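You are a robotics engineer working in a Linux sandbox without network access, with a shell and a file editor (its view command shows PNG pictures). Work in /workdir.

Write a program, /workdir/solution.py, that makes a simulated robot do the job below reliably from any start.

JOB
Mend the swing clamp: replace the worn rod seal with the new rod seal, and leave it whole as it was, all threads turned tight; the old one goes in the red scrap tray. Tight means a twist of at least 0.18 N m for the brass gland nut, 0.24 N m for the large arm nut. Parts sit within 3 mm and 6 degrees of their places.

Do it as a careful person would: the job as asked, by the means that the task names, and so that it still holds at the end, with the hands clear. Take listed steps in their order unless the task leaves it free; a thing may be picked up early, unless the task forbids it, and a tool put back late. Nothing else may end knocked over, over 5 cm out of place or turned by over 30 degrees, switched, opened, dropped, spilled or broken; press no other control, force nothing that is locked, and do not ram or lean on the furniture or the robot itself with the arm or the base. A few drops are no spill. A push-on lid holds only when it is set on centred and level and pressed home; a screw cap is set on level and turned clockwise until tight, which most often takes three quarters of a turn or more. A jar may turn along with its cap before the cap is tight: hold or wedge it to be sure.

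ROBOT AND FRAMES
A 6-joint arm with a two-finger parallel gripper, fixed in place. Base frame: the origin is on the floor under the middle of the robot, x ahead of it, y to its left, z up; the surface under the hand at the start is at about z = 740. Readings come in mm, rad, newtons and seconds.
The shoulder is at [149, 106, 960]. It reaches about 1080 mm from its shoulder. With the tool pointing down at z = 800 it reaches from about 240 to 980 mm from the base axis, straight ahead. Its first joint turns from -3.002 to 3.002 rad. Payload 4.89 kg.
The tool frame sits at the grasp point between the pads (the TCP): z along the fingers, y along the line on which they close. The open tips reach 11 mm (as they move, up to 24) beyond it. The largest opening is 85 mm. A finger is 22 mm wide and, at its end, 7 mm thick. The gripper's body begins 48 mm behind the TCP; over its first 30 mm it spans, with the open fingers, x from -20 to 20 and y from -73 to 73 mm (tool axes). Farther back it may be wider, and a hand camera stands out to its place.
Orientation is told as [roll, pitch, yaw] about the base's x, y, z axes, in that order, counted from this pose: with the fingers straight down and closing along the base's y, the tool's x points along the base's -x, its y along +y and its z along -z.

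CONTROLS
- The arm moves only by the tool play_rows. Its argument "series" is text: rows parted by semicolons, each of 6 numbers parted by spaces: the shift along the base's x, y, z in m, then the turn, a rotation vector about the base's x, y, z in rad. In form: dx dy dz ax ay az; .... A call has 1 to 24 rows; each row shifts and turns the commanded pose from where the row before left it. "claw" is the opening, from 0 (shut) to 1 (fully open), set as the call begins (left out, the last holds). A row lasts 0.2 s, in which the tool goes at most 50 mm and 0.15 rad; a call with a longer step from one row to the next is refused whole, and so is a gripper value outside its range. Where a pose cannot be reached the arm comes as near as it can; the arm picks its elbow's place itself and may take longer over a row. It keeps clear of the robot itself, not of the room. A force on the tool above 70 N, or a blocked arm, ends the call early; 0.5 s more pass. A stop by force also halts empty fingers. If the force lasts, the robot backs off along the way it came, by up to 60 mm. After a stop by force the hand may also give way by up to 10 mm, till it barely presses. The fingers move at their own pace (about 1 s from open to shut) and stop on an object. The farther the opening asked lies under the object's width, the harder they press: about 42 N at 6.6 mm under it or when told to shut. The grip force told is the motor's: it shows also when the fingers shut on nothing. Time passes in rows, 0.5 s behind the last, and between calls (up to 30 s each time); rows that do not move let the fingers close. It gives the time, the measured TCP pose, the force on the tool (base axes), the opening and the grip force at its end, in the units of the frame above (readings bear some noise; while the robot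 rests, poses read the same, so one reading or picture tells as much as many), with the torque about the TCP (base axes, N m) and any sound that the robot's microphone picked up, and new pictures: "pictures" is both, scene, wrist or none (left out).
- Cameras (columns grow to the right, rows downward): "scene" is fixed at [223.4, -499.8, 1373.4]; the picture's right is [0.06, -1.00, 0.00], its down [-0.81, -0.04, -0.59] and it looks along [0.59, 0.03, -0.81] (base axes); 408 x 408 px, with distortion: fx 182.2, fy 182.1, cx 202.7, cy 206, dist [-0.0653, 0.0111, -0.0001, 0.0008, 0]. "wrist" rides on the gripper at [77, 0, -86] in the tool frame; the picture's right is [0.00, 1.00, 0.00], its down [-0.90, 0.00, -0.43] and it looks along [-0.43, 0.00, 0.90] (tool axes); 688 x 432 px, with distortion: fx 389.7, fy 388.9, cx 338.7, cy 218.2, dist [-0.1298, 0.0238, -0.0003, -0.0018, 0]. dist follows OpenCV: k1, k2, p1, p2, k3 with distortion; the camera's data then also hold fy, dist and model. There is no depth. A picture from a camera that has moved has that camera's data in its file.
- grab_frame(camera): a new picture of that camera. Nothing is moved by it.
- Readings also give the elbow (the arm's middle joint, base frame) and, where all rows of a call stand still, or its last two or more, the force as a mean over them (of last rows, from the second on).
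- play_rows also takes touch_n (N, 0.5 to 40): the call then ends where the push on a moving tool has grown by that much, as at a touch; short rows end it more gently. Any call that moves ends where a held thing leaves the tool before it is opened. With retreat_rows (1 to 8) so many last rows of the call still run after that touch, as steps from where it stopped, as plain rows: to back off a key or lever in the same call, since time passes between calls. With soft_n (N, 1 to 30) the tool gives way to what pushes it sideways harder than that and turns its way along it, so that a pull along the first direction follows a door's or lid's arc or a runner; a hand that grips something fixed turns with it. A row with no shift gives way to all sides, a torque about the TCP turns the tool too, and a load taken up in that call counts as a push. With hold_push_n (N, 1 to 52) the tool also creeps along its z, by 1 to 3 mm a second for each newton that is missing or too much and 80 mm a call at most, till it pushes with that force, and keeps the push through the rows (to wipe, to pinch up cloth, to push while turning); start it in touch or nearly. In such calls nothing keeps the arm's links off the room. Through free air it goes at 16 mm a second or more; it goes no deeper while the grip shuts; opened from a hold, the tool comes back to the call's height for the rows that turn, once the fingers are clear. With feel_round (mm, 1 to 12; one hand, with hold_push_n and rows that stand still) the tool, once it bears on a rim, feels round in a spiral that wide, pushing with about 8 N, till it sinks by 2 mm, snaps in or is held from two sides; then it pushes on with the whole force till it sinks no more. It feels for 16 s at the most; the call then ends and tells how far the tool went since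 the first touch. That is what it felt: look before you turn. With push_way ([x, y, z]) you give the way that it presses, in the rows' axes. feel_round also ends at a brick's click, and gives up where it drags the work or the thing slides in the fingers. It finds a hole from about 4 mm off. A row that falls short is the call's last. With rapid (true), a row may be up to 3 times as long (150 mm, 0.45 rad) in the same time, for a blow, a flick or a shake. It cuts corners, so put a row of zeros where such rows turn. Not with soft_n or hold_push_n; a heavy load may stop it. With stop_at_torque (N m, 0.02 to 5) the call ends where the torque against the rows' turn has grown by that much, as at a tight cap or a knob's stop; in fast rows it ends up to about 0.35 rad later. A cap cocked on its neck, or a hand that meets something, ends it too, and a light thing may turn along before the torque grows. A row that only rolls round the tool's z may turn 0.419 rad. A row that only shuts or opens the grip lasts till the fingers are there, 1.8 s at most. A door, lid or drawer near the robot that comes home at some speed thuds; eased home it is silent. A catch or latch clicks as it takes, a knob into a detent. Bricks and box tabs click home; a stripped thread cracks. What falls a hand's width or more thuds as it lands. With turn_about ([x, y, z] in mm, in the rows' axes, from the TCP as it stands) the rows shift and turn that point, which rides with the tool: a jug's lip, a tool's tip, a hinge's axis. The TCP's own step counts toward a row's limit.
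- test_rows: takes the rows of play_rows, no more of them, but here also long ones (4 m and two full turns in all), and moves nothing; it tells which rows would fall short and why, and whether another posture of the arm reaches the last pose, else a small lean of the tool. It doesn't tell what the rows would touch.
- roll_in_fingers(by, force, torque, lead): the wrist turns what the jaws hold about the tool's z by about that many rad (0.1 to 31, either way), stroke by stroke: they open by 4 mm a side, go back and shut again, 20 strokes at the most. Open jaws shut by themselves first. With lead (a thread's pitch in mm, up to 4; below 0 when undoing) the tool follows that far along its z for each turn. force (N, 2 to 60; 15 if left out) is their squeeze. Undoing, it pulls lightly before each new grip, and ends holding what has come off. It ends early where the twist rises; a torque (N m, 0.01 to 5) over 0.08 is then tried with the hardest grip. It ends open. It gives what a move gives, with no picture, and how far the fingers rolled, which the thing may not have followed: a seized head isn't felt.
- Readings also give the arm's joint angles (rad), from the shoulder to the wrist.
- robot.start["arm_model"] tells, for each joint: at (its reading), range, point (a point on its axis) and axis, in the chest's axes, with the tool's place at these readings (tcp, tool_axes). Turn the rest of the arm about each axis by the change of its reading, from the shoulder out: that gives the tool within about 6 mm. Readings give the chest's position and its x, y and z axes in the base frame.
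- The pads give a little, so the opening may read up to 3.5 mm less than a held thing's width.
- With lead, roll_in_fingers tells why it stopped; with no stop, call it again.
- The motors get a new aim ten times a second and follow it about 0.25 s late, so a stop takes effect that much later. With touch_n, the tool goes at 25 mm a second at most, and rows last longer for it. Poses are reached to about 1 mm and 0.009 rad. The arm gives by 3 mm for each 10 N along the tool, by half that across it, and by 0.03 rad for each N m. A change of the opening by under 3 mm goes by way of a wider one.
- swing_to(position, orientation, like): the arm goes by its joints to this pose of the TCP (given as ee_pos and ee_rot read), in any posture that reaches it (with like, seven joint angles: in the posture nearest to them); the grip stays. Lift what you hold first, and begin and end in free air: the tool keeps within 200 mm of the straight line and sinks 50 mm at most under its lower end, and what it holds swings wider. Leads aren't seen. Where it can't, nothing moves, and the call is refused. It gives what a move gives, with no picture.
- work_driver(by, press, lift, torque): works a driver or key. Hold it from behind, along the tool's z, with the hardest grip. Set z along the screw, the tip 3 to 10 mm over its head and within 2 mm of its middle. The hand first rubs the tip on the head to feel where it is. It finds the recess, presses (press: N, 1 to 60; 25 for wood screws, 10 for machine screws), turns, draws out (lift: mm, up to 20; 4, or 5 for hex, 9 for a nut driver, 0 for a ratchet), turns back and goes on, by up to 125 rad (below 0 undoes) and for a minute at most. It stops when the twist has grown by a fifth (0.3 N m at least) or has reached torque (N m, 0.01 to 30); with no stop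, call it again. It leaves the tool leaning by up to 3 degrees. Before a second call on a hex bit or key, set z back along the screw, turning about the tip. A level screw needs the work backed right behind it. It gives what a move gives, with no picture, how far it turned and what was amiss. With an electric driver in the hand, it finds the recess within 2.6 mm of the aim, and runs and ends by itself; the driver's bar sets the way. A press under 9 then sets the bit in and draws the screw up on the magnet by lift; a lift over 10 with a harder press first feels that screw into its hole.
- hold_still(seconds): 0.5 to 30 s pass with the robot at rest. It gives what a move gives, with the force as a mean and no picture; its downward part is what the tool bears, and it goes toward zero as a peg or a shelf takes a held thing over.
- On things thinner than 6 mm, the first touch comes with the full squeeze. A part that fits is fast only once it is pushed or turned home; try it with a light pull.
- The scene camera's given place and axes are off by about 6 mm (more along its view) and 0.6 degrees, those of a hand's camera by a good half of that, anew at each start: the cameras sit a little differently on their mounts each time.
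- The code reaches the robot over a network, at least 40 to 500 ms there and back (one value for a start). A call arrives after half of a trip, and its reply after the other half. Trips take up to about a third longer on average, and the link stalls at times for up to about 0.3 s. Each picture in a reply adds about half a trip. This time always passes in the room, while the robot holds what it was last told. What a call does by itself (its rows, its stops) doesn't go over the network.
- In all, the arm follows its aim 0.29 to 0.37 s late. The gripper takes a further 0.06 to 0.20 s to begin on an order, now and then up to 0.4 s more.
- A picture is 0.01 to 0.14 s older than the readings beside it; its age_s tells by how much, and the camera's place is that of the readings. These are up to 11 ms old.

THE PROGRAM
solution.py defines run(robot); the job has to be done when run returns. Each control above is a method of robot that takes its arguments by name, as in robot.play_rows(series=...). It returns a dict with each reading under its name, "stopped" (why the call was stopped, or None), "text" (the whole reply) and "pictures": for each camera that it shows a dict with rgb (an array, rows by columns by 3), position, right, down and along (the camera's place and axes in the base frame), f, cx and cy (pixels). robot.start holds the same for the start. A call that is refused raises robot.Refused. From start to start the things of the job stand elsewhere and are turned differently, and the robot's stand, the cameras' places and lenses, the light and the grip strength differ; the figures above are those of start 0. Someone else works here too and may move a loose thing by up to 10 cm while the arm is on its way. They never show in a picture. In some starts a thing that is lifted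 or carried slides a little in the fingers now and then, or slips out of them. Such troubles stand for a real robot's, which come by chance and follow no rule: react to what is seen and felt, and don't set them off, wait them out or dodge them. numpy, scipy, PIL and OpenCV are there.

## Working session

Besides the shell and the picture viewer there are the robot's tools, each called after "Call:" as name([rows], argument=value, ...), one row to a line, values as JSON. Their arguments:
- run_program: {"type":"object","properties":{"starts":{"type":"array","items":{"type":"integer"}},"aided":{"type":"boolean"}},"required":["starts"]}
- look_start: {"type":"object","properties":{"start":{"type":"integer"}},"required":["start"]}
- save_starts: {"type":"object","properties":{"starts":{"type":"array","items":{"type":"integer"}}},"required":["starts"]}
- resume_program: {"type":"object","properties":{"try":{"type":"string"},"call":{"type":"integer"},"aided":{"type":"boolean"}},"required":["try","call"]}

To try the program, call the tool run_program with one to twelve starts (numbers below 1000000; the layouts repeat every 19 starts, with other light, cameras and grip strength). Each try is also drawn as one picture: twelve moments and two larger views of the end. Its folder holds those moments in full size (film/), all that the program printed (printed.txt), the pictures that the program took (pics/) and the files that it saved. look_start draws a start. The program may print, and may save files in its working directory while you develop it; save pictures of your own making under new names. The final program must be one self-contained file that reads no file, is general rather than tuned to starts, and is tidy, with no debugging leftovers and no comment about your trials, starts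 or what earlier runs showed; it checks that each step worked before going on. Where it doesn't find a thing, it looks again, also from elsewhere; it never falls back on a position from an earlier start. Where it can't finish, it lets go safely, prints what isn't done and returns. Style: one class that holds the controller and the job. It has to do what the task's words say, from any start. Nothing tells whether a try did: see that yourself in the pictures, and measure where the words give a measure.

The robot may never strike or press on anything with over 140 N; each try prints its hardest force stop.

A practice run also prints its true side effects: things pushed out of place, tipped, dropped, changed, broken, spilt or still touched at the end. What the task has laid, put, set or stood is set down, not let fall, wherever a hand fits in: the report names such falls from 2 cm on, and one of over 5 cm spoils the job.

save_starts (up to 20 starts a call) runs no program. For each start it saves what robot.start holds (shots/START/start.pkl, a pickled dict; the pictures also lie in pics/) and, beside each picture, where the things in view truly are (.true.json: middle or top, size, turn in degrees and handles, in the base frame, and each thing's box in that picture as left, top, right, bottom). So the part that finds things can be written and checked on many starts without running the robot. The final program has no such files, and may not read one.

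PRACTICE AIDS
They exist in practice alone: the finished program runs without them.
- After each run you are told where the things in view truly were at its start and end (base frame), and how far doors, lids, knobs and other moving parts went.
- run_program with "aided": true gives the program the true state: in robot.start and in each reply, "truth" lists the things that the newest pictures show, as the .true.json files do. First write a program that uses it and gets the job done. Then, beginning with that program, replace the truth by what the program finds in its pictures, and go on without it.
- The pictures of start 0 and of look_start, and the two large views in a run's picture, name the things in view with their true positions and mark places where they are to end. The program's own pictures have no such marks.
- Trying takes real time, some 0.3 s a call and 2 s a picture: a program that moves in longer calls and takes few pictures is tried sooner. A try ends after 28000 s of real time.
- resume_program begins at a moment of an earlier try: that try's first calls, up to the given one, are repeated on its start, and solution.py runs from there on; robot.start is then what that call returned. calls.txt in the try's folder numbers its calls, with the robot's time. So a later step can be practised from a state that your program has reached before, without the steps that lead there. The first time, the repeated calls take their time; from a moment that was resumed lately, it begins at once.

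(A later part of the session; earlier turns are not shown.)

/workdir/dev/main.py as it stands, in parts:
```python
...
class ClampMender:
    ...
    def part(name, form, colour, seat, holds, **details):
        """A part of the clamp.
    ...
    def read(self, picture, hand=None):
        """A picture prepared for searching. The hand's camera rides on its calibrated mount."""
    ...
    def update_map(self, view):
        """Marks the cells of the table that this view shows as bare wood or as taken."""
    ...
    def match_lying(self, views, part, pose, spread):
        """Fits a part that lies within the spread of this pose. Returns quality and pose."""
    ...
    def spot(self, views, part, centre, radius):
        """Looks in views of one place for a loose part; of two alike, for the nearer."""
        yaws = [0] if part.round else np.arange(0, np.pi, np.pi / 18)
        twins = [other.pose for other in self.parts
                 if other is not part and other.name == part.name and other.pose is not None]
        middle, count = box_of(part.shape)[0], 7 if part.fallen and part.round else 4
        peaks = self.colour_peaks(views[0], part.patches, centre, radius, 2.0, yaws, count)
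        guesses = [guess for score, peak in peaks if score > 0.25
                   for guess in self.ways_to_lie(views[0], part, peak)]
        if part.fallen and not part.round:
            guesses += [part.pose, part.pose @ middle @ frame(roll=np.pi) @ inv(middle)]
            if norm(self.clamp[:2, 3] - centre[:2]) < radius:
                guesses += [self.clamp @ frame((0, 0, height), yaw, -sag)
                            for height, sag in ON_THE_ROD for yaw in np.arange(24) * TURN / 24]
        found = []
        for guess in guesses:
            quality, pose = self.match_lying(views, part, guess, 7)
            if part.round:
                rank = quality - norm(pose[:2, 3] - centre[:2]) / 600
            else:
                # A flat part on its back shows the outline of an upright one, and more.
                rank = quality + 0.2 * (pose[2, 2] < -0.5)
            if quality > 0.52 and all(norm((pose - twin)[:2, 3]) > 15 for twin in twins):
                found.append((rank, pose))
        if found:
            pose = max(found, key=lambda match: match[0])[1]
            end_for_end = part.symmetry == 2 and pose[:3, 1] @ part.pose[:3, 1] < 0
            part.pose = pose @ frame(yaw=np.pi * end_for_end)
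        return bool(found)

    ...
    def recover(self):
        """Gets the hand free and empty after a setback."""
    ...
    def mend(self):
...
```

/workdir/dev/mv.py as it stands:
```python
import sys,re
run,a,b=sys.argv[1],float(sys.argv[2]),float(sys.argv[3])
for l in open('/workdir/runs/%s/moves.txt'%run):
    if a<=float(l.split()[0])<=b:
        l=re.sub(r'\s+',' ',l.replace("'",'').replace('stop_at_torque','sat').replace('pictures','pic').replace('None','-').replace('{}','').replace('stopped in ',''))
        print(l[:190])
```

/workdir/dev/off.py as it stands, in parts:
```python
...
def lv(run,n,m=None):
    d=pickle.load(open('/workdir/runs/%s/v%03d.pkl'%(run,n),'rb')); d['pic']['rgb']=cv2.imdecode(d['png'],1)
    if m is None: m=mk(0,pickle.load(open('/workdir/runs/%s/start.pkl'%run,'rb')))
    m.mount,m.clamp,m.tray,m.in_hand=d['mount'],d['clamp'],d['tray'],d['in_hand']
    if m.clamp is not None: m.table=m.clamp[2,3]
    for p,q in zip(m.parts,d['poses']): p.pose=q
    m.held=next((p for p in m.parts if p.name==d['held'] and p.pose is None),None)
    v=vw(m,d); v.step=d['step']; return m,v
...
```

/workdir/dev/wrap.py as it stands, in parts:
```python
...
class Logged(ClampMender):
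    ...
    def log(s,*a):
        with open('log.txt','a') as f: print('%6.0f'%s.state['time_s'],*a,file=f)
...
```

```bash
cd /workdir; cat dev/wrap.py; echo ------; cat dev/wrap_drag.py; echo ------; cat dev/t_hang.py; ls tries 2>/dev/null | tail -30; ls
```

```text
# ======================= development wrapper =======================
import pickle, traceback, time, warnings
warnings.filterwarnings('ignore',message='Gimbal')
np.set_printoptions(precision=2,suppress=True,linewidth=200)
class Logged(ClampMender):
    n=0; step=''; calls=0
    def log(s,*a):
        with open('log.txt','a') as f: print('%6.0f'%s.state['time_s'],*a,file=f)
    def follow(s,poses,opening=None,**o):
        try: r=super().follow(poses,opening,**o)
        finally:
            st=s.state; s.calls+=1
            with open('moves.txt','a') as f: print('%6.0f'%st['time_s'],len(poses),opening,{k:v for k,v in o.items()},'aim',s.aim[:3,3],angles(s.aim),'err',difference(s.hand,s.aim)*[1,1,1,1e3,1e3,1e3],'F',st.get('mean force',st['wrist_force']),'M',st['moment'],'w',st['grip_width'],'g',st['grasp_force'],(st['stopped'] or '')[:60],st.get('sound',''),file=f)
            if st.get('sound'): s.log('SOUND',st['sound'])
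            if 'feel_round' in o: s.log('feel',st.get('the tool went since the first touch'),st['stopped'])
        return r
    def look(s):
        v=super().look(); pic=s.state['pictures']['wrist']; s.n+=1; v.n=s.n; v.rgb=pic['rgb']; v.truth=s.state.get('truth')
        d={'pic':{k:x for k,x in pic.items() if k!='rgb'},'png':cv2.imencode('.png',pic['rgb'])[1],'ee_pos':s.state['ee_pos'],'ee_rot':s.state['ee_rot'],'w':s.width,'truth':v.truth,'mount':s.mount,'clamp':s.clamp,'tray':s.tray,'held':s.held and s.held.name,'in_hand':s.in_hand,'poses':[p.pose for p in s.parts],'step':s.step}
        pickle.dump(d,open('v%03d.pkl'%s.n,'wb')); return v
    def fit(s,views,form,*a,**k):
        r=super().fit(views,form,*a,**k); v=views[-1]
        name=next((n for n in ('SEAL','PLATE','ARM','GLAND_NUT','ARM_NUT') if globals()[n] is form),'whole'); e=''
        if v.truth and name!='whole':
            c=place(r[0],{'SEAL':(0,0,9),'PLATE':(0,0,9),'ARM':(-35,0,4.5),'GLAND_NUT':(0,0,9),'ARM_NUT':(0,0,10)}[name])
            t=min([t for t in v.truth if 'centre' in t],key=lambda t:norm(c-t['centre']),default=None)
            if t: e='%s err %s yaw %s tilt %s'%(t['name'][:9],c-t['centre'],t['yaw'],t['tilt'])
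        who=[f.name for f in traceback.extract_stack()[:-1] if f.name[0]!='<'][-1]
        s.log('  fit v%d'%v.n,who,name,'q%.2f'%r[1],r[0][:3,3],np.degrees(angles(r[0])),e)
        with open('fits.pkl','ab') as f: pickle.dump((v.n,who,name,r[0],r[1]),f)
        return r
    def colour_share(s,view,colour,*a):
        r=super().colour_share(view,colour,*a); s.log('      share',colour,'%.2f'%r); return r
    def measure_hold(s,v):
        a=s.in_hand; r=super().measure_hold(v); s.log('  slid',s.held.name,r,difference(s.in_hand,a)*[1,1,1,57.3,57.3,57.3]); return r
    def persist(s,step,*a):
        s.step=step.__name__+' '+(a[0].name if a else ''); s.log('STEP',s.step,'calls',s.calls); return super().persist(step,*a)
    def recover(s):
        s.log('RECOVER'); return super().recover()
def run(robot):
    m=Logged(robot); pickle.dump({k:v for k,v in robot.start.items()},open('start.pkl','wb'))
    import builtins; p=builtins.print
    def pr(*a,**k):
        if 'file' not in k: m.log('PRINT',*a)
        p(*a,**k)
    globals()['print']=pr
    m.mend()
------


class Dragger(Logged):
    """Lays flat parts close along the clamp or the tray on purpose, to test that they are got out again."""
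    def drag_clear(s,part):
        s.log('DRAG',part.name,part.pose[:3,3]); super().drag_clear(part)
    def choose_grip(s,part):
        r=super().choose_grip(part)
        s.log('  GRIP',part.name,None if r is None else ((r[0]@r[1])[:3,3],angles(r[0]@r[1]))); return r
    def push_to(s,part,goal):
        """drags the parked part so that its middle comes to goal"""
        s.locate(part); mid=part.pose@box_of(part.shape)[0]
        top=np.r_[mid[:2,3],place(part.pose,part.shape.edges[:,:3])[:,2].max()]
        hs=[frame(top+(0,0,24),angles(mid)[2]+t*QUARTER) for t in (1,3)]
        h=s.within_reach(next(h for h in hs if s.can_turn_to(h)),top)
        s.travel(raised(h,25),opening=30); s.feel_to(raised(h,-12))
        s.follow([s.aim]*4,hold_push_n=8); s.move(frame(np.r_[goal[:2]-top[:2],0])@s.aim,4,hold_push_n=8); s.move(raised(s.aim,30),5)
        s.locate(part); s.log('PUSHED',(part.pose@box_of(part.shape)[0])[:3,3],'goal',goal)
    def mend(s):
        s.persist(s.find_clamp); s.persist(s.find_loose_things)
        s.persist(s.remove,s.arm_nut); s.take_off(s.arm); part=s.arm
        if s.clamp[1,3]<-200:
            s.park()
            for nut in s.gland_nuts[::-1]: s.persist(s.remove,nut)
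            s.take_off(s.plate); part=s.plate
        wide=box_of(part.shape)[2]
        for where in ('clamp','tray'):
            try:
                if where=='clamp':
                    goal=place(s.clamp,(54+wide+4,0,0)); out=np.array([36.,0,0])
                else:
                    goal=s.tray[:3,3]+(51+wide+3,0,0); out=np.array([25.,0,0])
                poses=[frame(goal+out,y)@inv(box_of(part.shape)[0]) for y in (-QUARTER,QUARTER)]
                poses=[frame((0,0,s.table-p[2,3]))@p@part.rest for p in poses]
                pose=min(poses,key=lambda p:abs(angles(p@inv(s.in_hand))[2]+.01))
                s.set_down(pose); s.push_to(part,goal)
                s.persist(s.pick_up,part); s.log('REGAINED',where)
            except RuntimeError as e:
                s.log('test failed',e); s.recover(); s.persist(s.pick_up,part)
        s.persist(lambda: s.recover()) if False else s.stand_clear()
ATTEMPTS=3
Logged=Dragger
------
from off import *
import warnings; warnings.filterwarnings('ignore')
run='046_start149'
for ns in ((20,),(21,),(25,),(36,),(40,),(44,),(30,),(22,23,24),(26,27,28),(31,32,33)):
    m,v=lv(run,ns[0]); vs=[v]+[lv(run,n,m)[1] for n in ns[1:]]; p=m.plate; p.fallen=True
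    if ns==(20,): known=p.pose
    p.pose=known if len(ns)==1 else p.pose; t=time.time(); res=[]
    orig=m.match_lying
    def ml(*a): r=orig(*a); res.append(r); return r
    m.match_lying=ml
    ok=m.spot(vs,p,np.r_[known[:2,3],m.table] if len(ns)==1 else p.pose[:3,3],450 if len(ns)==1 else 150)
    res.sort(key=lambda r:-r[0])
    print(ns,ok,'%.1fs'%(time.time()-t),[( '%.2f'%q,(o@box_of(p.shape)[0])[:3,3].round().tolist(),int(np.degrees(tilt_of(o)))) for q,o in res[:4]])
dev
pics
runs
shots
solution.py
start0
```

```bash
cd /workdir; python3 - <<'E'
s=open('dev/main.py').read()
old="""        found = []
        for guess in guesses:
            quality, pose = self.match_lying(views, part, guess, 7)"""
new="""        found, least = [], 0.6 if len(views) > 1 and not part.round else 0.52
        for guess in guesses:
            quality, pose = self.match_lying(views, part, guess, 7)"""
assert old in s; s=s.replace(old,new)
old="if quality > 0.52 and all(norm((pose - twin)"
assert old in s; s=s.replace(old,"if quality > least and all(norm((pose - twin)")
open('dev/main.py','w').write(s)
E
ls runs | tail -15; grep -v -e share -e 'fit v' runs/046_start149/log.txt | head -30; awk '$0 ~ /./' runs/046_start149/calls.txt | awk 'NR>=1' | grep -n -E ' 5[5-7][0-9]\.[0-9]' | cut -c1-170 | head -40; cat dev/off.py
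```

```text
044_start145
045_start141
045_start144
046_start134
046_start137
046_start146
046_start147
046_start148
046_start149
046_start150
046_start151
046_start152
046_start153
046_start154
046_start155
     0 STEP find_clamp  calls 0
    39 STEP find_loose_things  calls 19
    62 STEP remove large arm nut calls 28
   153   slid large arm nut True [ 0.52  0.09 -2.15  0.   -0.51  0.  ]
   163 STEP remove clamp arm calls 57
   185   slid clamp arm True [-0.41 -0.04  0.01  0.   -0.13 -0.  ]
   196 STEP remove brass gland nut calls 73
   359   slid brass gland nut True [-0.51 -0.07 -1.29  0.    0.01  0.  ]
   370 STEP remove brass gland nut calls 138
   532   slid brass gland nut True [ 2.05 -0.07  0.05  0.   -0.19 -0.  ]
   544 STEP remove gland plate calls 204
   568 PRINT Setback: the gland plate slipped out of the fingers.
   568 RECOVER
   663 PRINT Setback: the gland plate is no longer where it was seen.
   663 RECOVER
   715 PRINT Setback: the gland plate is no longer where it was seen.
   715 RECOVER
   930 PRINT Setback: the hand was stopped on its way.
   930 RECOVER
  1180 PRINT Setback: the gland plate was not found.
  1180 RECOVER
  1237 PRINT Setback: the gland plate is no longer where it was seen.
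  1237 RECOVER
  1242 PRINT Setback: a place is out of reach.
  1242 RECOVER
  1242 PRINT Setback: a place is out of reach.
  1242 PRINT Stopped, as 8 attempts failed. Not done: take off the gland plate; put the worn rod seal in the scrap tray; fit the new rod seal; fit the gland plate; fit the brass gland nut; fit the brass gland nut; fit the clamp arm; fit the large arm nut; see that the worn rod seal is still in the tray.
  1242 RECOVER
258:258 550.3 s play_rows
259:259 551.2 s play_rows
260:260 556.8 s play_rows
261:261 557.9 s play_rows
262:262 560.1 s play_rows
263:263 561.4 s play_rows
264:264 566.3 s play_rows
265:265 566.4 s test_rows
266:266 566.4 s test_rows
267:267 567.0 s test_rows
268:268 567.0 s test_rows
269:269 567.1 s test_rows
270:270 568.5 s play_rows
271:271 568.5 s test_rows
272:272 568.6 s test_rows
273:273 572.1 s play_rows
274:274 573.0 s play_rows
275:275 576.8 s test_rows
276:276 579.1 s play_rows
import sys,pickle,time; sys.path.insert(0,'/workdir/dev')
from main import *
class Fake:
    Refused=KeyError
    def __init__(s,start): s.start=start
def ld(n): return pickle.load(open('/workdir/runs/'+n+'.pkl','rb'))
def mk(s,start=None):
    return ClampMender(Fake(start or pickle.load(open(f'/workdir/shots/{s}/start.pkl','rb'))))
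def vw(m,n):
    d=ld(n) if isinstance(n,str) else n; m.state=dict(m.state,ee_pos=d['ee_pos'],ee_rot=d['ee_rot'],grip_width=d['w'])
    hand=m.given_camera(d['pic'])@inv(m.nominal_mount); hand[:3,3]=d['ee_pos']; v=m.read(d['pic'],hand); v.rgb=d['pic']['rgb']; v.truth=d.get('truth'); return v
def overlay(m,v,form,pose,others=(),k=3,size=None,gain=0):
    pts,px,nr=m.visible_edges(v,form,pose,list(others))
    im=(255*(v.rgb[:,:,::-1]/255.)**.7).astype(np.uint8); im[v.clear<.5]=(im[v.clear<.5]*[1.0,.6,.6]+[50,0,0]).clip(0,255)
    c=m.project(v,place(pose,form.edges[:,:3])); lo,hi=c.min(0),c.max(0); mid=(lo+hi)/2; h=(hi-lo).max()/2+14
    if size: k=size/(2*h)
    n=int(round(2*h*k)); M=np.array([[k,0,n/2-k*mid[0]],[0,k,n/2-k*mid[1]]]); im=cv2.warpAffine(im,M,(n,n),flags=cv2.INTER_CUBIC)
    if len(px):
        o,w=m.nearest_edges(v,px,nr,2)
        for q,oo,ww in zip(px,o,w): cv2.circle(im,tuple(np.round((M[:,:2]@q+M[:,2])*8).astype(int)),8,(255,255,0) if abs(oo)<.8 and ww>EDGE_CONTRAST else (0,0,255),-1,cv2.LINE_AA,3)
    return im
def sheet(ims,cols,out='/workdir/pics/m.png'):
    h=max(i.shape[0] for i in ims);w=max(i.shape[1] for i in ims)
    ims=[cv2.copyMakeBorder(i,0,h-i.shape[0],0,w-i.shape[1],0) for i in ims]
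    while len(ims)%cols: ims.append(ims[0]*0)
    cv2.imwrite(out,np.vstack([np.hstack(ims[i:i+cols]) for i in range(0,len(ims),cols)]))
def whole(m):
    solids, edges, drums = list(BODY.solids), [BODY.edges], list(BODY.drums)
    for part in m.stack:
        x, y, z = part.seat[:3, 3]; offset = np.array([x, y, 0, 0, 0, z, z])
        solids += [solid + offset for solid in part.shape.solids]; drums += [solid + offset for solid in part.shape.drums]; edges.append(part.shape.edges + [x, y, z, 0, 0, 0])
    return shape(solids, edges, drums)
np.set_printoptions(precision=2,suppress=True,linewidth=200)
def lv(run,n,m=None):
    d=pickle.load(open('/workdir/runs/%s/v%03d.pkl'%(run,n),'rb')); d['pic']['rgb']=cv2.imdecode(d['png'],1)
    if m is None: m=mk(0,pickle.load(open('/workdir/runs/%s/start.pkl'%run,'rb')))
    m.mount,m.clamp,m.tray,m.in_hand=d['mount'],d['clamp'],d['tray'],d['in_hand']
    if m.clamp is not None: m.table=m.clamp[2,3]
    for p,q in zip(m.parts,d['poses']): p.pose=q
    m.held=next((p for p in m.parts if p.name==d['held'] and p.pose is None),None)
    v=vw(m,d); v.step=d['step']; return m,v
def fits(run):
    f=open('/workdir/runs/%s/fits.pkl'%run,'rb'); out=[]
    while True:
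        try: out.append(pickle.load(f))
        except EOFError: return out
def label(im,t): cv2.putText(im,t,(3,12),0,0.42,(0,255,255),1,cv2.LINE_AA); return im
```

```bash
cd /workdir/dev; cat > mk_resume.py <<'E'
# builds a harness that goes on from a moment of a logged run:  run  last_view_before  first_view_after  first_step
import sys,base64,zlib
from off import *
run,last,after,step=sys.argv[1],int(sys.argv[2]),int(sys.argv[3]),int(sys.argv[4])
m=None
for n in range(1,last+1):
    m,v=lv(run,n,m)
    if m.clamp is not None: m.update_map(v)
m,v=lv(run,after,m)
st=dict(m.robot.start); st['pictures']={'wrist':{k:x for k,x in st['pictures']['wrist'].items() if k!='rgb'}}
st={k:st[k] for k in ('pictures','arm_model','ee_pos','ee_rot')}
L=lambda a: None if a is None else np.asarray(a).tolist()
st['pictures']['wrist']={k:(L(x) if isinstance(x,np.ndarray) else x) for k,x in st['pictures']['wrist'].items()}
D=dict(start=st,mount=L(m.mount),clamp=L(m.clamp),tray=L(m.tray),poses=[L(p.pose) for p in m.parts],free=L(m.free))
blob=base64.b64encode(zlib.compress(pickle.dumps(D,2))).decode()
print(f'''
import base64,zlib
class Proxy:
    def __init__(s,robot,start): s._r=robot; s.start=start
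    def __getattr__(s,k): return getattr(s._r,k)
def run(robot):
    D=pickle.loads(zlib.decompress(base64.b64decode("{blob}")))
    A=lambda a: None if a is None else np.array(a)
    m=Logged(Proxy(robot,D['start'])); m.state=robot.start; m.aim=m.hand
    m.mount,m.clamp,m.tray=A(D['mount']),A(D['clamp']),A(D['tray']); m.table=m.clamp[2,3]; m.free=np.array(D['free'],np.uint8)
    for p,q in zip(m.parts,D['poses']): p.pose=A(q)
    import builtins; p=builtins.print
    def pr(*a,**k):
        if 'file' not in k: m.log('PRINT',*a)
        p(*a,**k)
    globals()['print']=pr
    m.plate.fallen=True
    m.recover()
    orig=m.persist; count=[0]
    def persist(step,*a):
        count[0]+=1
        if count[0]>{step}: return orig(step,*a)
    m.persist=persist
    m.mend()
''')
E
grep -n 'fit v19\|fit v20' ../runs/046_start149/log.txt | head -4 | cut -c1-200; python3 mk_resume.py 046_start149 19 20 6 > wrap_resume.py; wc wrap_resume.py; cat main.py wrap.py wrap_resume.py > ../solution.py
```

```text
40:   551   fit v19 height_on_seat PLATE q1.00 [ 789.89 -169.61  806.88] [ 0.   -0.    0.04] gland pla err [-0.11  0.39  0.88] yaw -90.0 tilt 0
44:   573   fit v20 match_lying PLATE q0.32 [ 939.27 -106.39  739.94] [  0.    -0.   146.44] worn rod  err [149.27  63.61 -60.06] yaw -90.0 tilt 0
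45:   573   fit v20 match_lying PLATE q0.36 [ 939.32 -105.89  738.99] [  2.    -0.86 145.66] worn rod  err [149.61  64.29 -61.02] yaw -90.0 tilt 0
49:   573   fit v20 match_lying PLATE q0.40 [ 940.75 -105.44  758.34] [180.     0.   -34.53] worn rod  err [150.75  64.56 -59.66] yaw -90.0 tilt 0
  25   61 6602 wrap_resume.py
```

Call:
resume_program(try="046_start149", call=270, aided=true)

```text
start 149: the program ran to its end; ended at 1943 s after 723 calls; force stops 0; side effects: none; picture: runs/047_start149/film.png
truly, at the start (base frame, mm): new rod seal middle [604.0, -382.0, 749.0], turned -58.0 degrees; gland plate middle [790.0, -170.0, 815.0], turned -90.0 degrees; clamp arm middle [755.0, -170.0, 871.0], turned -90.0 degrees; brass gland nut middle [790.0, -216.0, 833.0], turned -90.0 degrees; large arm nut middle [790.0, -170.0, 893.0], turned -90.0 degrees; scrap top [810.0, 70.0, 744.0], turned -90.0 degrees; yellow-ringed chuck middle [685.0, -555.0, 803.0], turned 0.0 degrees; red-ringed chuck middle [765.0, -555.0, 803.0], turned -90.0 degrees; blue-ringed chuck middle [685.0, -635.0, 803.0], turned 0.0 degrees
truly, at the end (base frame, mm): gland plate middle [790.0, -170.0, 815.0], turned -90.0 degrees; clamp arm middle [755.0, -170.0, 871.0], turned -91.0 degrees; brass gland nut middle [790.0, -124.0, 833.0], turned 158.0 degrees; brass gland nut middle [790.0, -216.0, 833.0], turned -95.0 degrees; large arm nut middle [790.0, -170.0, 893.0], turned -108.0 degrees; worn rod seal middle [812.0, 72.0, 753.0], turned 76.0 degrees; scrap top [810.0, 70.0, 744.0], turned -90.0 degrees; red scrap tray middle [810.0, 70.0, 755.0], turned -90.0 degrees
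Setback: the gland plate is no longer where it was seen.
The brass gland nut is tightened to 0.27 N m.
The brass gland nut is tightened to 0.31 N m.
The large arm nut is tightened to 0.36 N m.
The clamp is mended.
```

```bash
cd /workdir; ls runs | tail -3; grep -v -e share -e 'fit v' runs/047_start149/log.txt | head -30; echo; python3 dev/mv.py 047_start149 560 760 | cut -c1-220 | head -70
```

```text
046_start154
046_start155
047_start149
   568 RECOVER
   568 STEP remove gland plate calls 0
   750   slid gland plate False [0. 0. 0. 0. 0. 0.]
   834   slid gland plate True [-1.48 -0.53  3.14 -0.    1.66 -0.  ]
   939   slid gland plate True [ 0.46 -0.04 -0.54  0.    0.11  0.  ]
  1021   slid gland plate True [-0.4   0.21 -0.15 -0.    0.14  0.  ]
  1032 STEP scrap worn rod seal calls 131
  1080 STEP install new rod seal calls 149
  1112   slid new rod seal True [-0.61 -0.08  0.13  0.    0.25 -0.  ]
  1126 feel [1.3, 0.2, -65.4] None
  1135 STEP install gland plate calls 171
  1149 PRINT Setback: the gland plate is no longer where it was seen.
  1149 RECOVER
  1188   slid gland plate True [-0.78 -0.12  0.73  0.    0.18  0.  ]
  1194   slid gland plate True [-0.05 -0.05  0.05 -0.    0.07  0.  ]
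  1241   slid gland plate True [-0.77 -0.16 -0.19  0.    0.19  0.  ]
  1269 feel [0.6, 0.9, -0.4] None
  1279 STEP install brass gland nut calls 227
  1310   slid brass gland nut True [ 0.11 -0.02 -0.18  0.   -0.22 -0.  ]
  1517 PRINT The brass gland nut is tightened to 0.27 N m.
  1520 STEP install brass gland nut calls 349
  1549   slid brass gland nut True [-0.17 -0.06 -2.92  0.   -0.19  0.  ]
  1742 PRINT The brass gland nut is tightened to 0.31 N m.
  1744 STEP install clamp arm calls 456
  1774   slid clamp arm True [-0.04 -0.08 -0.25  0.    0.06 -0.  ]
  1785 STEP install large arm nut calls 478
  1812   slid large arm nut True [ 0.63 -0.11 -0.28 -0.   -0.62  0.  ]
  1928 PRINT The large arm nut is tightened to 0.36 N m.
  1930 STEP scrap worn rod seal calls 542
  1936 PRINT The clamp is mended.

 572 14 85 aim [ 737.9 -151.53 942.5 ] [ 0. -0. 0.] err [ 1.1 -0.57 -0.6 3. 2. -0. ] F [-0.17, 0.24, -0.16] M [0.0, 0.03, 0.0] w 85.3 g 0.0 
 573 1 - {pic: wrist} aim [ 737.9 -151.53 942.5 ] [ 0. -0. 0.] err [ 1.1 -0.57 -0.5 3. 2. -2. ] F [-0.04, 0.13, 0.13] M [0.04, -0.02, -0.03] w 85.3 g 0.1 
 586 6 85 aim [ 795.97 -170.71 987.34] [ 0. -0.2 0. ] err [ 1.33 -0.09 -0.04 6.86 -1.01 -0.61] F [0.28, -0.28, 0.34] M [-0.02, -0.02, 0.0] w 85.3 g 0.0 
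 587 1 - {pic: wrist} aim [ 795.97 -170.71 987.34] [ 0. -0.2 0. ] err [ 1.33 -0.09 -0.04 6.86 -1.01 -0.61] F [0.19, 0.05, 0.07] M [-0.01, -0.03, -0.03] w 85.3 g 0.1 
 590 12 85 aim [ 794.33 -176.02 987.34] [ 0. -0.2 -1.3] err [ 1.17 0.22 -0.44 0.35 -4.99 1. ] F [-0.32, -0.33, 0.24] M [-0.02, -0.02, -0.03] w 85.3 g 0.1 
 591 1 - {pic: wrist} aim [ 794.33 -176.02 987.34] [ 0. -0.2 -1.3] err [ 1.17 0.12 -0.34 0.35 -4.99 3. ] F [-0.04, 0.06, -0.09] M [-0.02, 0.02, -0.02] w 85.3 g 0.0 
 596 21 85 aim [ 791.28 -167.71 987.34] [-0. -0.2 1.3] err [-0.78 -0.49 -0.04 2.63 -1.75 -2.2 ] F [-0.04, 0.12, -0.19] M [0.01, -0.01, -0.02] w 85.3 g 0.1 
 597 1 - {pic: wrist} aim [ 791.28 -167.71 987.34] [-0. -0.2 1.3] err [-0.78 -0.59 0.06 2.1 -3.64 -2.6 ] F [0.03, 0.35, 0.29] M [-0.01, 0.03, -0.01] w 85.3 g 0.0 
 617 14 85 aim [ 650.14 -160.37 1048.52] [ 0. -0. -0.06] err [ 0.46 -1.03 -1.82 6.87 -2.4 -1.8 ] F [-0.87, 0.36, 0.08] M [-0.01, 0.01, 0.02] w 85.3 g 0.1 
 618 3 - aim [ 650.14 -160.37 1048.52] [ 0. -0. -0.06] err [-0.74 0.17 1.18 -4.99 0.29 0.19] F [-0.08, 0.04, 0.05] M [0.0, -0.03, 0.0] w 85.3 g 0.0 
 619 3 - aim [ 650.14 -160.37 1048.52] [ 0. -0. -0.06] err [ 0.06 -0.83 -0.22 1.29 4.93 -2.81] F [0.26, -0.22, 0.08] M [-0.01, -0.02, 0.05] w 85.3 g 0.1 
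 620 1 - {pic: wrist} aim [ 650.14 -160.37 1048.52] [ 0. -0. -0.06] err [ 0.16 -0.83 -0.12 2.28 4.88 -0.81] F [0.18, 0.33, 0.09] M [0.0, 0.05, -0.02] w 85.3 g 0.1 
 636 9 85 aim [ 798.7 -168.08 986.23] [ 0. -0.2 0. ] err [-0.4 -0.32 -1.03 3.92 -1. 1.8 ] F [0.86, -0.07, -0.05] M [0.04, -0.01, 0.0] w 85.3 g 0.1 
 637 1 - {pic: wrist} aim [ 798.7 -168.08 986.23] [ 0. -0.2 0. ] err [-0.5 -0.32 -1.03 3.92 -1. 1.8 ] F [0.23, 0.13, -0.04] M [-0.01, -0.01, 0.02] w 85.3 g 0.1 
 641 12 85 aim [ 797.07 -173.4 986.23] [ 0. -0.2 -1.3] err [-1.27 0.9 0.97 3.42 -1.08 5.39] F [-0.11, -0.08, 0.06] M [0.0, 0.0, -0.02] w 85.3 g 0.1 
 642 3 - aim [ 797.07 -173.4 986.23] [ 0. -0.2 -1.3] err [ 0.13 -0.8 -0.23 3.41 -1.09 -3.61] F [-0.25, -0.15, -0.13] M [-0.01, 0.0, 0.0] w 85.3 g 0.0 
 643 1 - {pic: wrist} aim [ 797.07 -173.4 986.23] [ 0. -0.2 -1.3] err [ 0.13 -0.7 -0.23 3.41 -1.09 -3.61] F [0.06, 0.19, -0.05] M [0.0, 0.01, 0.05] w 85.3 g 0.0 
 648 21 85 aim [ 794.02 -165.08 986.23] [-0. -0.2 1.3] err [-0.42 -2.12 -0.33 0.17 -3.1 -7.6 ] F [-0.2, -0.11, 0.22] M [0.03, 0.0, 0.0] w 85.3 g 0.1 
 649 3 - aim [ 794.02 -165.08 986.23] [-0. -0.2 1.3] err [-0.62 0.08 -0.33 0.18 -3.1 1.4 ] F [-0.3, -0.06, 0.13] M [0.02, 0.01, 0.0] w 85.3 g 0.0 
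 650 1 - {pic: wrist} aim [ 794.02 -165.08 986.23] [-0. -0.2 1.3] err [-0.62 -0.02 -0.33 0.18 -3.1 1.4 ] F [0.21, -0.17, -0.15] M [0.01, 0.02, -0.01] w 85.3 g 0.1 
 674 25 85 aim [ 751.91 12.64 1048.52] [ 0. -0. -1.63] err [ 1.19 -0.34 -0.42 -0.11 -2. 4.99] F [-0.16, -0.2, -0.17] M [0.0, -0.02, -0.02] w 85.3 g 0.1 
 675 1 - {pic: wrist} aim [ 751.91 12.64 1048.52] [ 0. -0. -1.63] err [ 1.29 -0.34 -0.52 -0.11 -2. 4.99] F [0.02, -0.17, -0.16] M [0.0, -0.01, 0.0] w 85.3 g 0.0 
 694 16 85 aim [ 794.06 -166.63 987.24] [ 0. -0.2 0. ] err [ 0.64 1.03 -1.04 -1.96 -1. 3.6 ] F [0.46, -0.03, 0.17] M [0.0, 0.02, 0.03] w 85.3 g 0.1 
 695 3 - aim [ 794.06 -166.63 987.24] [ 0. -0.2 0. ] err [ 0.54 -0.37 -0.04 -0. 1. 4. ] F [-0.2, -0.11, 0.11] M [0.02, 0.04, 0.04] w 85.3 g 0.0 
 696 1 - {pic: wrist} aim [ 794.06 -166.63 987.24] [ 0. -0.2 0. ] err [ 0.64 -0.37 0.06 -1.96 1. 3.6 ] F [0.04, -0.02, 0.23] M [-0.04, 0.04, -0.02] w 85.3 g 0.0 
 699 12 85 aim [ 792.42 -171.95 987.24] [ 0. -0.2 -1.3] err [ 0.18 -1.15 -0.34 3.42 -1.09 0.39] F [0.15, -0.03, 0.21] M [0.0, 0.04, 0.01] w 85.3 g 0.0 
 700 1 - {pic: wrist} aim [ 792.42 -171.95 987.24] [ 0. -0.2 -1.3] err [ 0.18 -1.15 -0.24 3.42 -1.09 0.39] F [-0.14, -0.16, -0.07] M [0.0, 0.0, 0.02] w 85.3 g 0.0 
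 705 21 85 aim [ 789.37 -163.64 987.24] [-0. -0.2 1.3] err [-0.77 -1.46 0.16 -0.17 3.1 -2.41] F [0.19, 0.01, -0.08] M [-0.01, 0.03, 0.0] w 85.3 g 0.1 
 706 3 - aim [ 789.37 -163.64 987.24] [-0. -0.2 1.3] err [ 0.93 -0.06 0.26 -0.19 3.1 6.59] F [0.01, -0.08, -0.07] M [-0.02, 0.03, 0.0] w 85.3 g 0.0 
 707 1 - {pic: wrist} aim [ 789.37 -163.64 987.24] [-0. -0.2 1.3] err [ 0.93 -0.16 0.26 -0.19 3.1 6.59] F [-0.03, 0.06, -0.01] M [-0.04, -0.01, -0.02] w 85.3 g 0.2 
 727 18 68 {touch_n: 8} aim [ 800.64 -136.35 951.25] [-0.57 0.61 0.56] err [-0.74 0.05 1.95 1.96 2.56 6.09] F [-0.18, 0.09, 0.44] M [0.04, -0.01, -0.02] w 68.4 g 0.1 
 729 3 - aim [ 800.64 -136.35 951.25] [-0.57 0.61 0.56] err [ 0.56 -0.55 -0.15 1.97 2.55 -3.91] F [-0.23, -0.11, -0.2] M [0.03, 0.0, -0.02] w 68.4 g 0.0 
 730 1 - {pic: wrist} aim [ 800.64 -136.35 951.25] [-0.57 0.61 0.56] err [ 0.56 -0.55 -0.15 1.97 2.55 -3.91] F [0.14, -0.19, -0.38] M [0.02, -0.04, -0.01] w 68.4 g 0.0 
 732 6 - {touch_n: 8} aim [ 805.14 -139.41 932.85] [-0.5 0.62 0.62] err [ 0.36 -0.29 -1.05 -1.61 -3.61 -7.18] F [0.09, 0.18, -0.13] M [0.0, 0.01, 0.01] w 68.4 g 0.1 
 734 7 - {touch_n: 4.0} aim [ 805.14 -139.41 907.85] [-0.5 0.62 0.62] err [-0.24 0.71 -1.45 -1.61 -3.61 -7.18] F [0.1, 0.4, -0.6] M [-0.02, 0.02, -0.01] w 68.4 g 0.0 
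 735 1 0 aim [ 805.14 -139.41 907.85] [-0.5 0.62 0.62] err [ 1.96 -1.39 0.65 -14.23 -19.81 0.62] F [3.52, -2.55, 1.06] M [-0.38, -0.32, 0.32] w 17.8 g 40.0 
 737 3 - aim [ 807.27 -141.03 907.85] [-0.5 0.62 0.62] err [ 0.63 -0.07 0.75 -10.4 -10.99 -6.1 ] F [2.09, -2.72, 3.25] M [-0.29, -0.07, 0.09] w 17.8 g 40.3 
 739 8 - {touch_n: 15} aim [ 807.27 -141.03 947.17] [-0.5 0.62 0.62] err [ 0.73 0.63 -1.37 -0.68 0.72 -5.49] F [-0.1, -0.7, -1.9] M [0.09, -0.03, 0.02] w 17.8 g 40.0 
 748 32 - aim [ 658.13 -100.66 998.1 ] [-0. -0.77 -1.57] err [-0.93 -0.64 -0.9 -1.52 -4.71 1.38] F [-0.63, 0.29, -2.21] M [0.06, 0.01, 0.04] w 17.8 g 39.8 
 749 3 - aim [ 658.13 -100.66 998.1 ] [-0. -0.77 -1.57] err [-0.23 -0.24 -0.6 -1.52 -3.27 -0.01] F [0.04, 0.05, -2.33] M [0.06, -0.01, 0.03] w 17.8 g 39.8 
 750 1 - {pic: wrist} aim [ 658.13 -100.66 998.1 ] [-0. -0.77 -1.57] err [-0.23 -0.24 -0.6 -1.52 -4.71 1.38] F [0.0, -0.26, -2.3] M [0.05, -0.02, 0.0] w 17.8 g 39.4 
 754 14 - {touch_n: 8} aim [ 658.13 -100.66 938.4 ] [-0. -0.77 -1.57] err [ 0.27 -0.74 -0.3 7.48 1.75 0.11] F [0.3, -0.1, -2.07] M [0.04, 0.0, 0.01] w 17.8 g 40.2 
```

View /workdir/runs/047_start149/film.png

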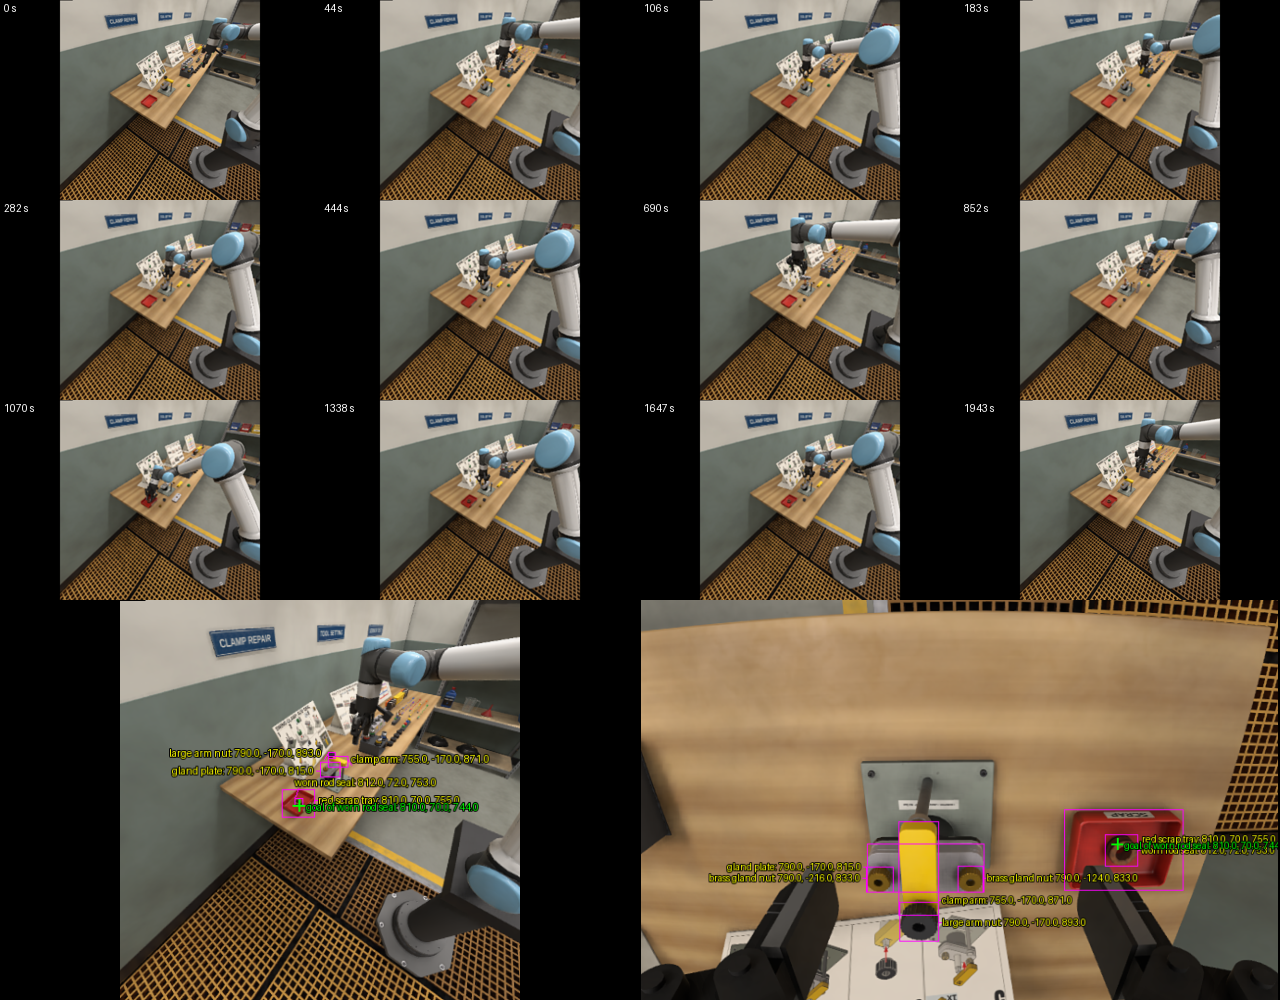

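```bash
cd /workdir; grep 'fit v' runs/047_start149/log.txt | awk '$1<740' | awk '{q=substr($6,2); if (q>0.45) print}' | cut -c1-190 | head -60
```

```text
   573   fit v1 match_lying PLATE q0.51 [ 786.96 -132.26  765.17] [ 45.    90.   139.67] worn rod  err [ -3.77  46.71 -43.83] yaw -90.0 tilt 0
   573   fit v1 match_lying PLATE q0.46 [ 785.83 -133.57  775.13] [ 45.   90.  138.6] worn rod  err [ -4.73  45.41 -33.87] yaw -90.0 tilt 0
   573   fit v1 match_lying PLATE q0.47 [ 787.56 -133.81  765.07] [ 45.    90.   137.62] worn rod  err [ -2.85  45.18 -43.93] yaw -90.0 tilt 0
   573   fit v1 match_lying PLATE q0.57 [ 787.41 -133.19  764.96] [ 0.17 86.82 93.47] worn rod  err [ -3.11  45.78 -43.54] yaw -90.0 tilt 0
   573   fit v1 match_lying PLATE q0.52 [ 785.39 -134.06  774.65] [-13.28  86.55  79.85] worn rod  err [ -5.1   44.91 -33.82] yaw -90.0 tilt 0
   573   fit v1 match_lying PLATE q0.48 [ 787.24 -169.66  805.53] [ 0.   -0.    0.08] worn rod  err [-2.76  0.34  5.53] yaw -90.0 tilt 0
   573   fit v1 match_lying PLATE q0.47 [ 787.24 -169.65  805.54] [   0.     -0.   -179.95] worn rod  err [-2.76  0.35  5.54] yaw -90.0 tilt 0
   573   fit v1 match_lying PLATE q0.46 [ 788.25 -172.46  802.74] [  7.58  -1.06 176.73] worn rod  err [-1.51 -1.28  2.66] yaw -90.0 tilt 0
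   573   fit v1 match_lying PLATE q0.46 [ 784.87 -172.3   879.43] [ -1.99 -58.45 131.79] gland pla err [-6.25 -1.22  4.13] yaw 64.0 tilt 61
   573   fit v1 match_lying PLATE q0.62 [ 792.5  -172.59  875.68] [  0.   -60.16 133.27] gland pla err [ 1.85 -1.28  0.16] yaw 64.0 tilt 61
   573   fit v1 match_lying PLATE q0.71 [ 791.65 -172.29  878.35] [ -3.49 -55.97 136.41] gland pla err [ 0.67 -0.82  3.38] yaw 64.0 tilt 61
   573   fit v1 match_lying PLATE q0.57 [ 787.63 -171.46  877.01] [  0.   -60.16 143.01] gland pla err [-2.14  0.85  1.49] yaw 64.0 tilt 61
   573   fit v1 match_lying PLATE q0.68 [ 787.61 -171.2   878.47] [ 10.67 -61.14 128.4 ] gland pla err [-2.28  0.77  2.74] yaw 64.0 tilt 61
   573   fit v1 match_lying PLATE q0.48 [ 793.55 -173.58  872.29] [  2.99 -60.42 -48.25] gland pla err [-8.    8.94 -3.28] yaw 64.0 tilt 61
   597   fit v4 match_lying PLATE q0.49 [ 808.97 -199.19  764.6 ] [ -45.    -90.   -171.63] gland pla err [  20.2   -27.56 -115.4 ] yaw 64.0 tilt 61
   597   fit v4 match_lying PLATE q0.46 [ 770.6  -158.57  744.  ] [ 2.5   2.03 -0.03] gland pla err [ -25.08   18.04 -127.02] yaw 64.0 tilt 61
   597   fit v4 match_lying PLATE q0.46 [ 771.25 -158.82  745.71] [ 4.22  0.09 -0.21] gland pla err [ -24.74   17.52 -125.31] yaw 64.0 tilt 61
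   597   fit v4 match_lying PLATE q0.47 [ 766.25 -159.99  756.39] [11.2   4.97 -0.24] gland pla err [ -28.99   15.26 -114.82] yaw 64.0 tilt 61
   597   fit v4 match_lying PLATE q0.48 [ 747.88 -155.85  766.39] [45.   90.   46.23] gland pla err [ -39.12   21.34 -113.61] yaw 64.0 tilt 61
   597   fit v4 match_lying PLATE q0.49 [ 746.99 -156.56  773.71] [-94.65  81.67 -94.48] gland pla err [ -40.01   20.46 -106.4 ] yaw 64.0 tilt 61
   597   fit v4 match_lying PLATE q0.47 [ 747.12 -156.58  774.81] [45.   90.   45.67] gland pla err [ -39.88   20.52 -105.19] yaw 64.0 tilt 61
   597   fit v4 match_lying PLATE q0.53 [ 746.95 -156.87  776.21] [165.56  89.17 165.69] gland pla err [ -40.05   20.15 -103.91] yaw 64.0 tilt 61
   597   fit v4 match_lying PLATE q0.53 [ 746.61 -153.81  752.16] [-124.18   88.08 -124.19] gland pla err [ -40.39   23.18 -128.01] yaw 64.0 tilt 61
   620   fit v5 match_lying PLATE q0.48 [ 803.43 -121.45  758.17] [180.     0.   -89.46] worn rod  err [ 13.43  48.55 -59.83] yaw -90.0 tilt 0
   620   fit v5 match_lying PLATE q0.57 [ 803.07 -121.76  757.77] [176.86  -0.39 -89.9 ] worn rod  err [ 12.58  48.17 -60.21] yaw -90.0 tilt 0
   620   fit v5 match_lying PLATE q0.60 [ 799.59 -123.06  763.66] [175.67   9.21 -90.2 ] worn rod  err [  8.91  48.38 -54.2 ] yaw -90.0 tilt 0
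   620   fit v5 match_lying PLATE q0.51 [ 797.3  -124.09  775.2 ] [168.38   1.49 -87.55] worn rod  err [  5.48  46.06 -42.61] yaw -90.0 tilt 0
   620   fit v5 match_lying PLATE q0.63 [ 788.26 -132.5   765.26] [ 45.    90.   139.07] worn rod  err [ -2.38  46.47 -43.74] yaw -90.0 tilt 0
   620   fit v5 match_lying PLATE q0.68 [ 782.75 -133.41  775.29] [ 45.    90.   138.71] worn rod  err [ -7.83  45.57 -33.71] yaw -90.0 tilt 0
   620   fit v5 match_lying PLATE q0.63 [ 788.06 -132.57  765.31] [ 45.    90.   138.97] worn rod  err [ -2.56  46.41 -43.69] yaw -90.0 tilt 0
   620   fit v5 match_lying PLATE q0.67 [ 782.7  -133.26  775.31] [ 45.    90.   138.92] worn rod  err [ -7.91  45.71 -33.69] yaw -90.0 tilt 0
   620   fit v5 match_lying PLATE q0.56 [ 785.24 -115.68  765.17] [-45.   -90.   137.81] worn rod  err [ -4.32  45.33 -43.83] yaw -90.0 tilt 0
   620   fit v5 match_lying PLATE q0.60 [ 785.26 -115.72  765.19] [178.27 -87.46 -85.61] worn rod  err [ -4.32  45.3  -44.21] yaw -90.0 tilt 0
   620   fit v5 match_lying PLATE q0.61 [ 781.27 -115.92  775.23] [-45.  -90.  138.2] worn rod  err [ -8.23  45.1  -33.77] yaw -90.0 tilt 0
   620   fit v5 match_lying PLATE q0.59 [ 781.33 -116.23  775.51] [-177.11  -88.22  -90.08] worn rod  err [ -8.23  44.78 -33.77] yaw -90.0 tilt 0
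   620   fit v5 match_lying PLATE q0.55 [ 785.42 -115.61  765.22] [-45.   -90.   137.84] worn rod  err [ -4.13  45.4  -43.78] yaw -90.0 tilt 0
   620   fit v5 match_lying PLATE q0.60 [ 785.43 -115.73  765.21] [178.63 -87.34 -85.99] worn rod  err [ -4.15  45.29 -44.2 ] yaw -90.0 tilt 0
   620   fit v5 match_lying PLATE q0.58 [ 781.03 -115.81  775.22] [-45.   -90.   138.33] worn rod  err [ -8.45  45.2  -33.78] yaw -90.0 tilt 0
   620   fit v5 match_lying PLATE q0.60 [ 781.11 -116.25  775.5 ] [-177.98  -88.17  -89.22] worn rod  err [ -8.45  44.77 -33.79] yaw -90.0 tilt 0
   620   fit v5 match_lying PLATE q0.56 [1089.64 -412.72  740.16] [ 0.   -0.   52.24] leaflet err [  62.64 -141.72 -123.84] yaw -80.0 tilt 0
   620   fit v5 match_lying PLATE q0.60 [1089.35 -414.15  741.06] [-1.31  0.87 50.56] leaflet err [  62.28 -142.92 -122.94] yaw -80.0 tilt 0
   620   fit v5 match_lying PLATE q0.60 [1081.41 -409.2   746.17] [ 0.   -0.   51.96] leaflet err [  54.41 -138.2  -117.83] yaw -80.0 tilt 0
   620   fit v5 match_lying PLATE q0.64 [1080.94 -410.38  746.43] [-0.46  2.   50.74] leaflet err [  54.09 -139.09 -117.58] yaw -80.0 tilt 0
   620   fit v5 match_lying PLATE q0.62 [1070.19 -403.54  755.28] [ 0.   -0.   52.46] leaflet err [  43.19 -132.54 -108.72] yaw -80.0 tilt 0
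   620   fit v5 match_lying PLATE q0.67 [1069.59 -404.9   754.8 ] [ 0.33  3.33 51.79] leaflet err [  42.95 -133.52 -109.22] yaw -80.0 tilt 0
   620   fit v5 match_lying PLATE q0.48 [1050.77 -408.01  765.11] [ 45.    90.   110.12] leaflet err [  27.56 -128.84 -107.89] yaw -80.0 tilt 0
   620   fit v5 match_lying PLATE q0.55 [1050.74 -408.21  765.59] [11.34 88.84 74.91] leaflet err [  27.74 -129.15 -107.23] yaw -80.0 tilt 0
   620   fit v5 match_lying PLATE q0.55 [1037.8  -401.58  775.16] [ 45.    90.   109.24] leaflet err [  14.71 -122.47  -97.84] yaw -80.0 tilt 0
   620   fit v5 match_lying PLATE q0.58 [1037.7  -401.81  775.13] [-4.5  88.92 59.06] leaflet err [  14.7  -122.76  -97.7 ] yaw -80.0 tilt 0
   620   fit v5 match_lying PLATE q0.49 [1016.5  -392.85  775.26] [ 45.    90.   105.37] leaflet err [  -6.05 -114.03  -97.74] yaw -80.0 tilt 0
   620   fit v5 match_lying PLATE q0.48 [1017.11 -391.48  774.99] [ 3.59 88.12 66.98] leaflet err [  -5.86 -112.44  -97.71] yaw -80.0 tilt 0
   620   fit v5 match_lying PLATE q0.54 [1059.37 -391.93  764.99] [-45.   -90.   111.13] leaflet err [  28.73 -129.16 -108.01] yaw -80.0 tilt 0
   620   fit v5 match_lying PLATE q0.49 [1046.92 -385.7   775.15] [-45.   -90.   112.14] leaflet err [  16.42 -122.99  -97.85] yaw -80.0 tilt 0
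   620   fit v5 match_lying PLATE q0.50 [1048.71 -386.2   779.66] [ 47.85 -88.22  20.15] leaflet err [  18.34 -123.54  -93.16] yaw -80.0 tilt 0
   620   fit v5 match_lying PLATE q0.50 [1038.2  -382.49  765.11] [-45.   -90.   108.68] leaflet err [   7.21 -119.56 -107.89] yaw -80.0 tilt 0
   620   fit v5 match_lying PLATE q0.54 [1024.84 -375.75  775.03] [-45.   -90.   109.01] leaflet err [  -6.1  -112.84  -97.97] yaw -80.0 tilt 0
   620   fit v5 match_lying PLATE q0.56 [ 786.04 -172.37  803.88] [-6.65  2.59  0.82] worn rod  err [-3.57 -1.32  3.81] yaw -90.0 tilt 0
   620   fit v5 match_lying PLATE q0.54 [ 785.46 -170.34  805.92] [ 0.   -0.    6.92] worn rod  err [-4.54 -0.34  5.92] yaw -90.0 tilt 0
   620   fit v5 match_lying PLATE q0.58 [ 784.45 -171.23  803.34] [-1.72  6.    4.72] worn rod  err [-4.63 -0.88  3.29] yaw -90.0 tilt 0
   620   fit v5 match_lying PLATE q0.47 [ 791.1  -173.07  806.04] [  0.    -0.   105.89] worn rod  err [ 1.1  -3.07  6.04] yaw -90.0 tilt 0
```

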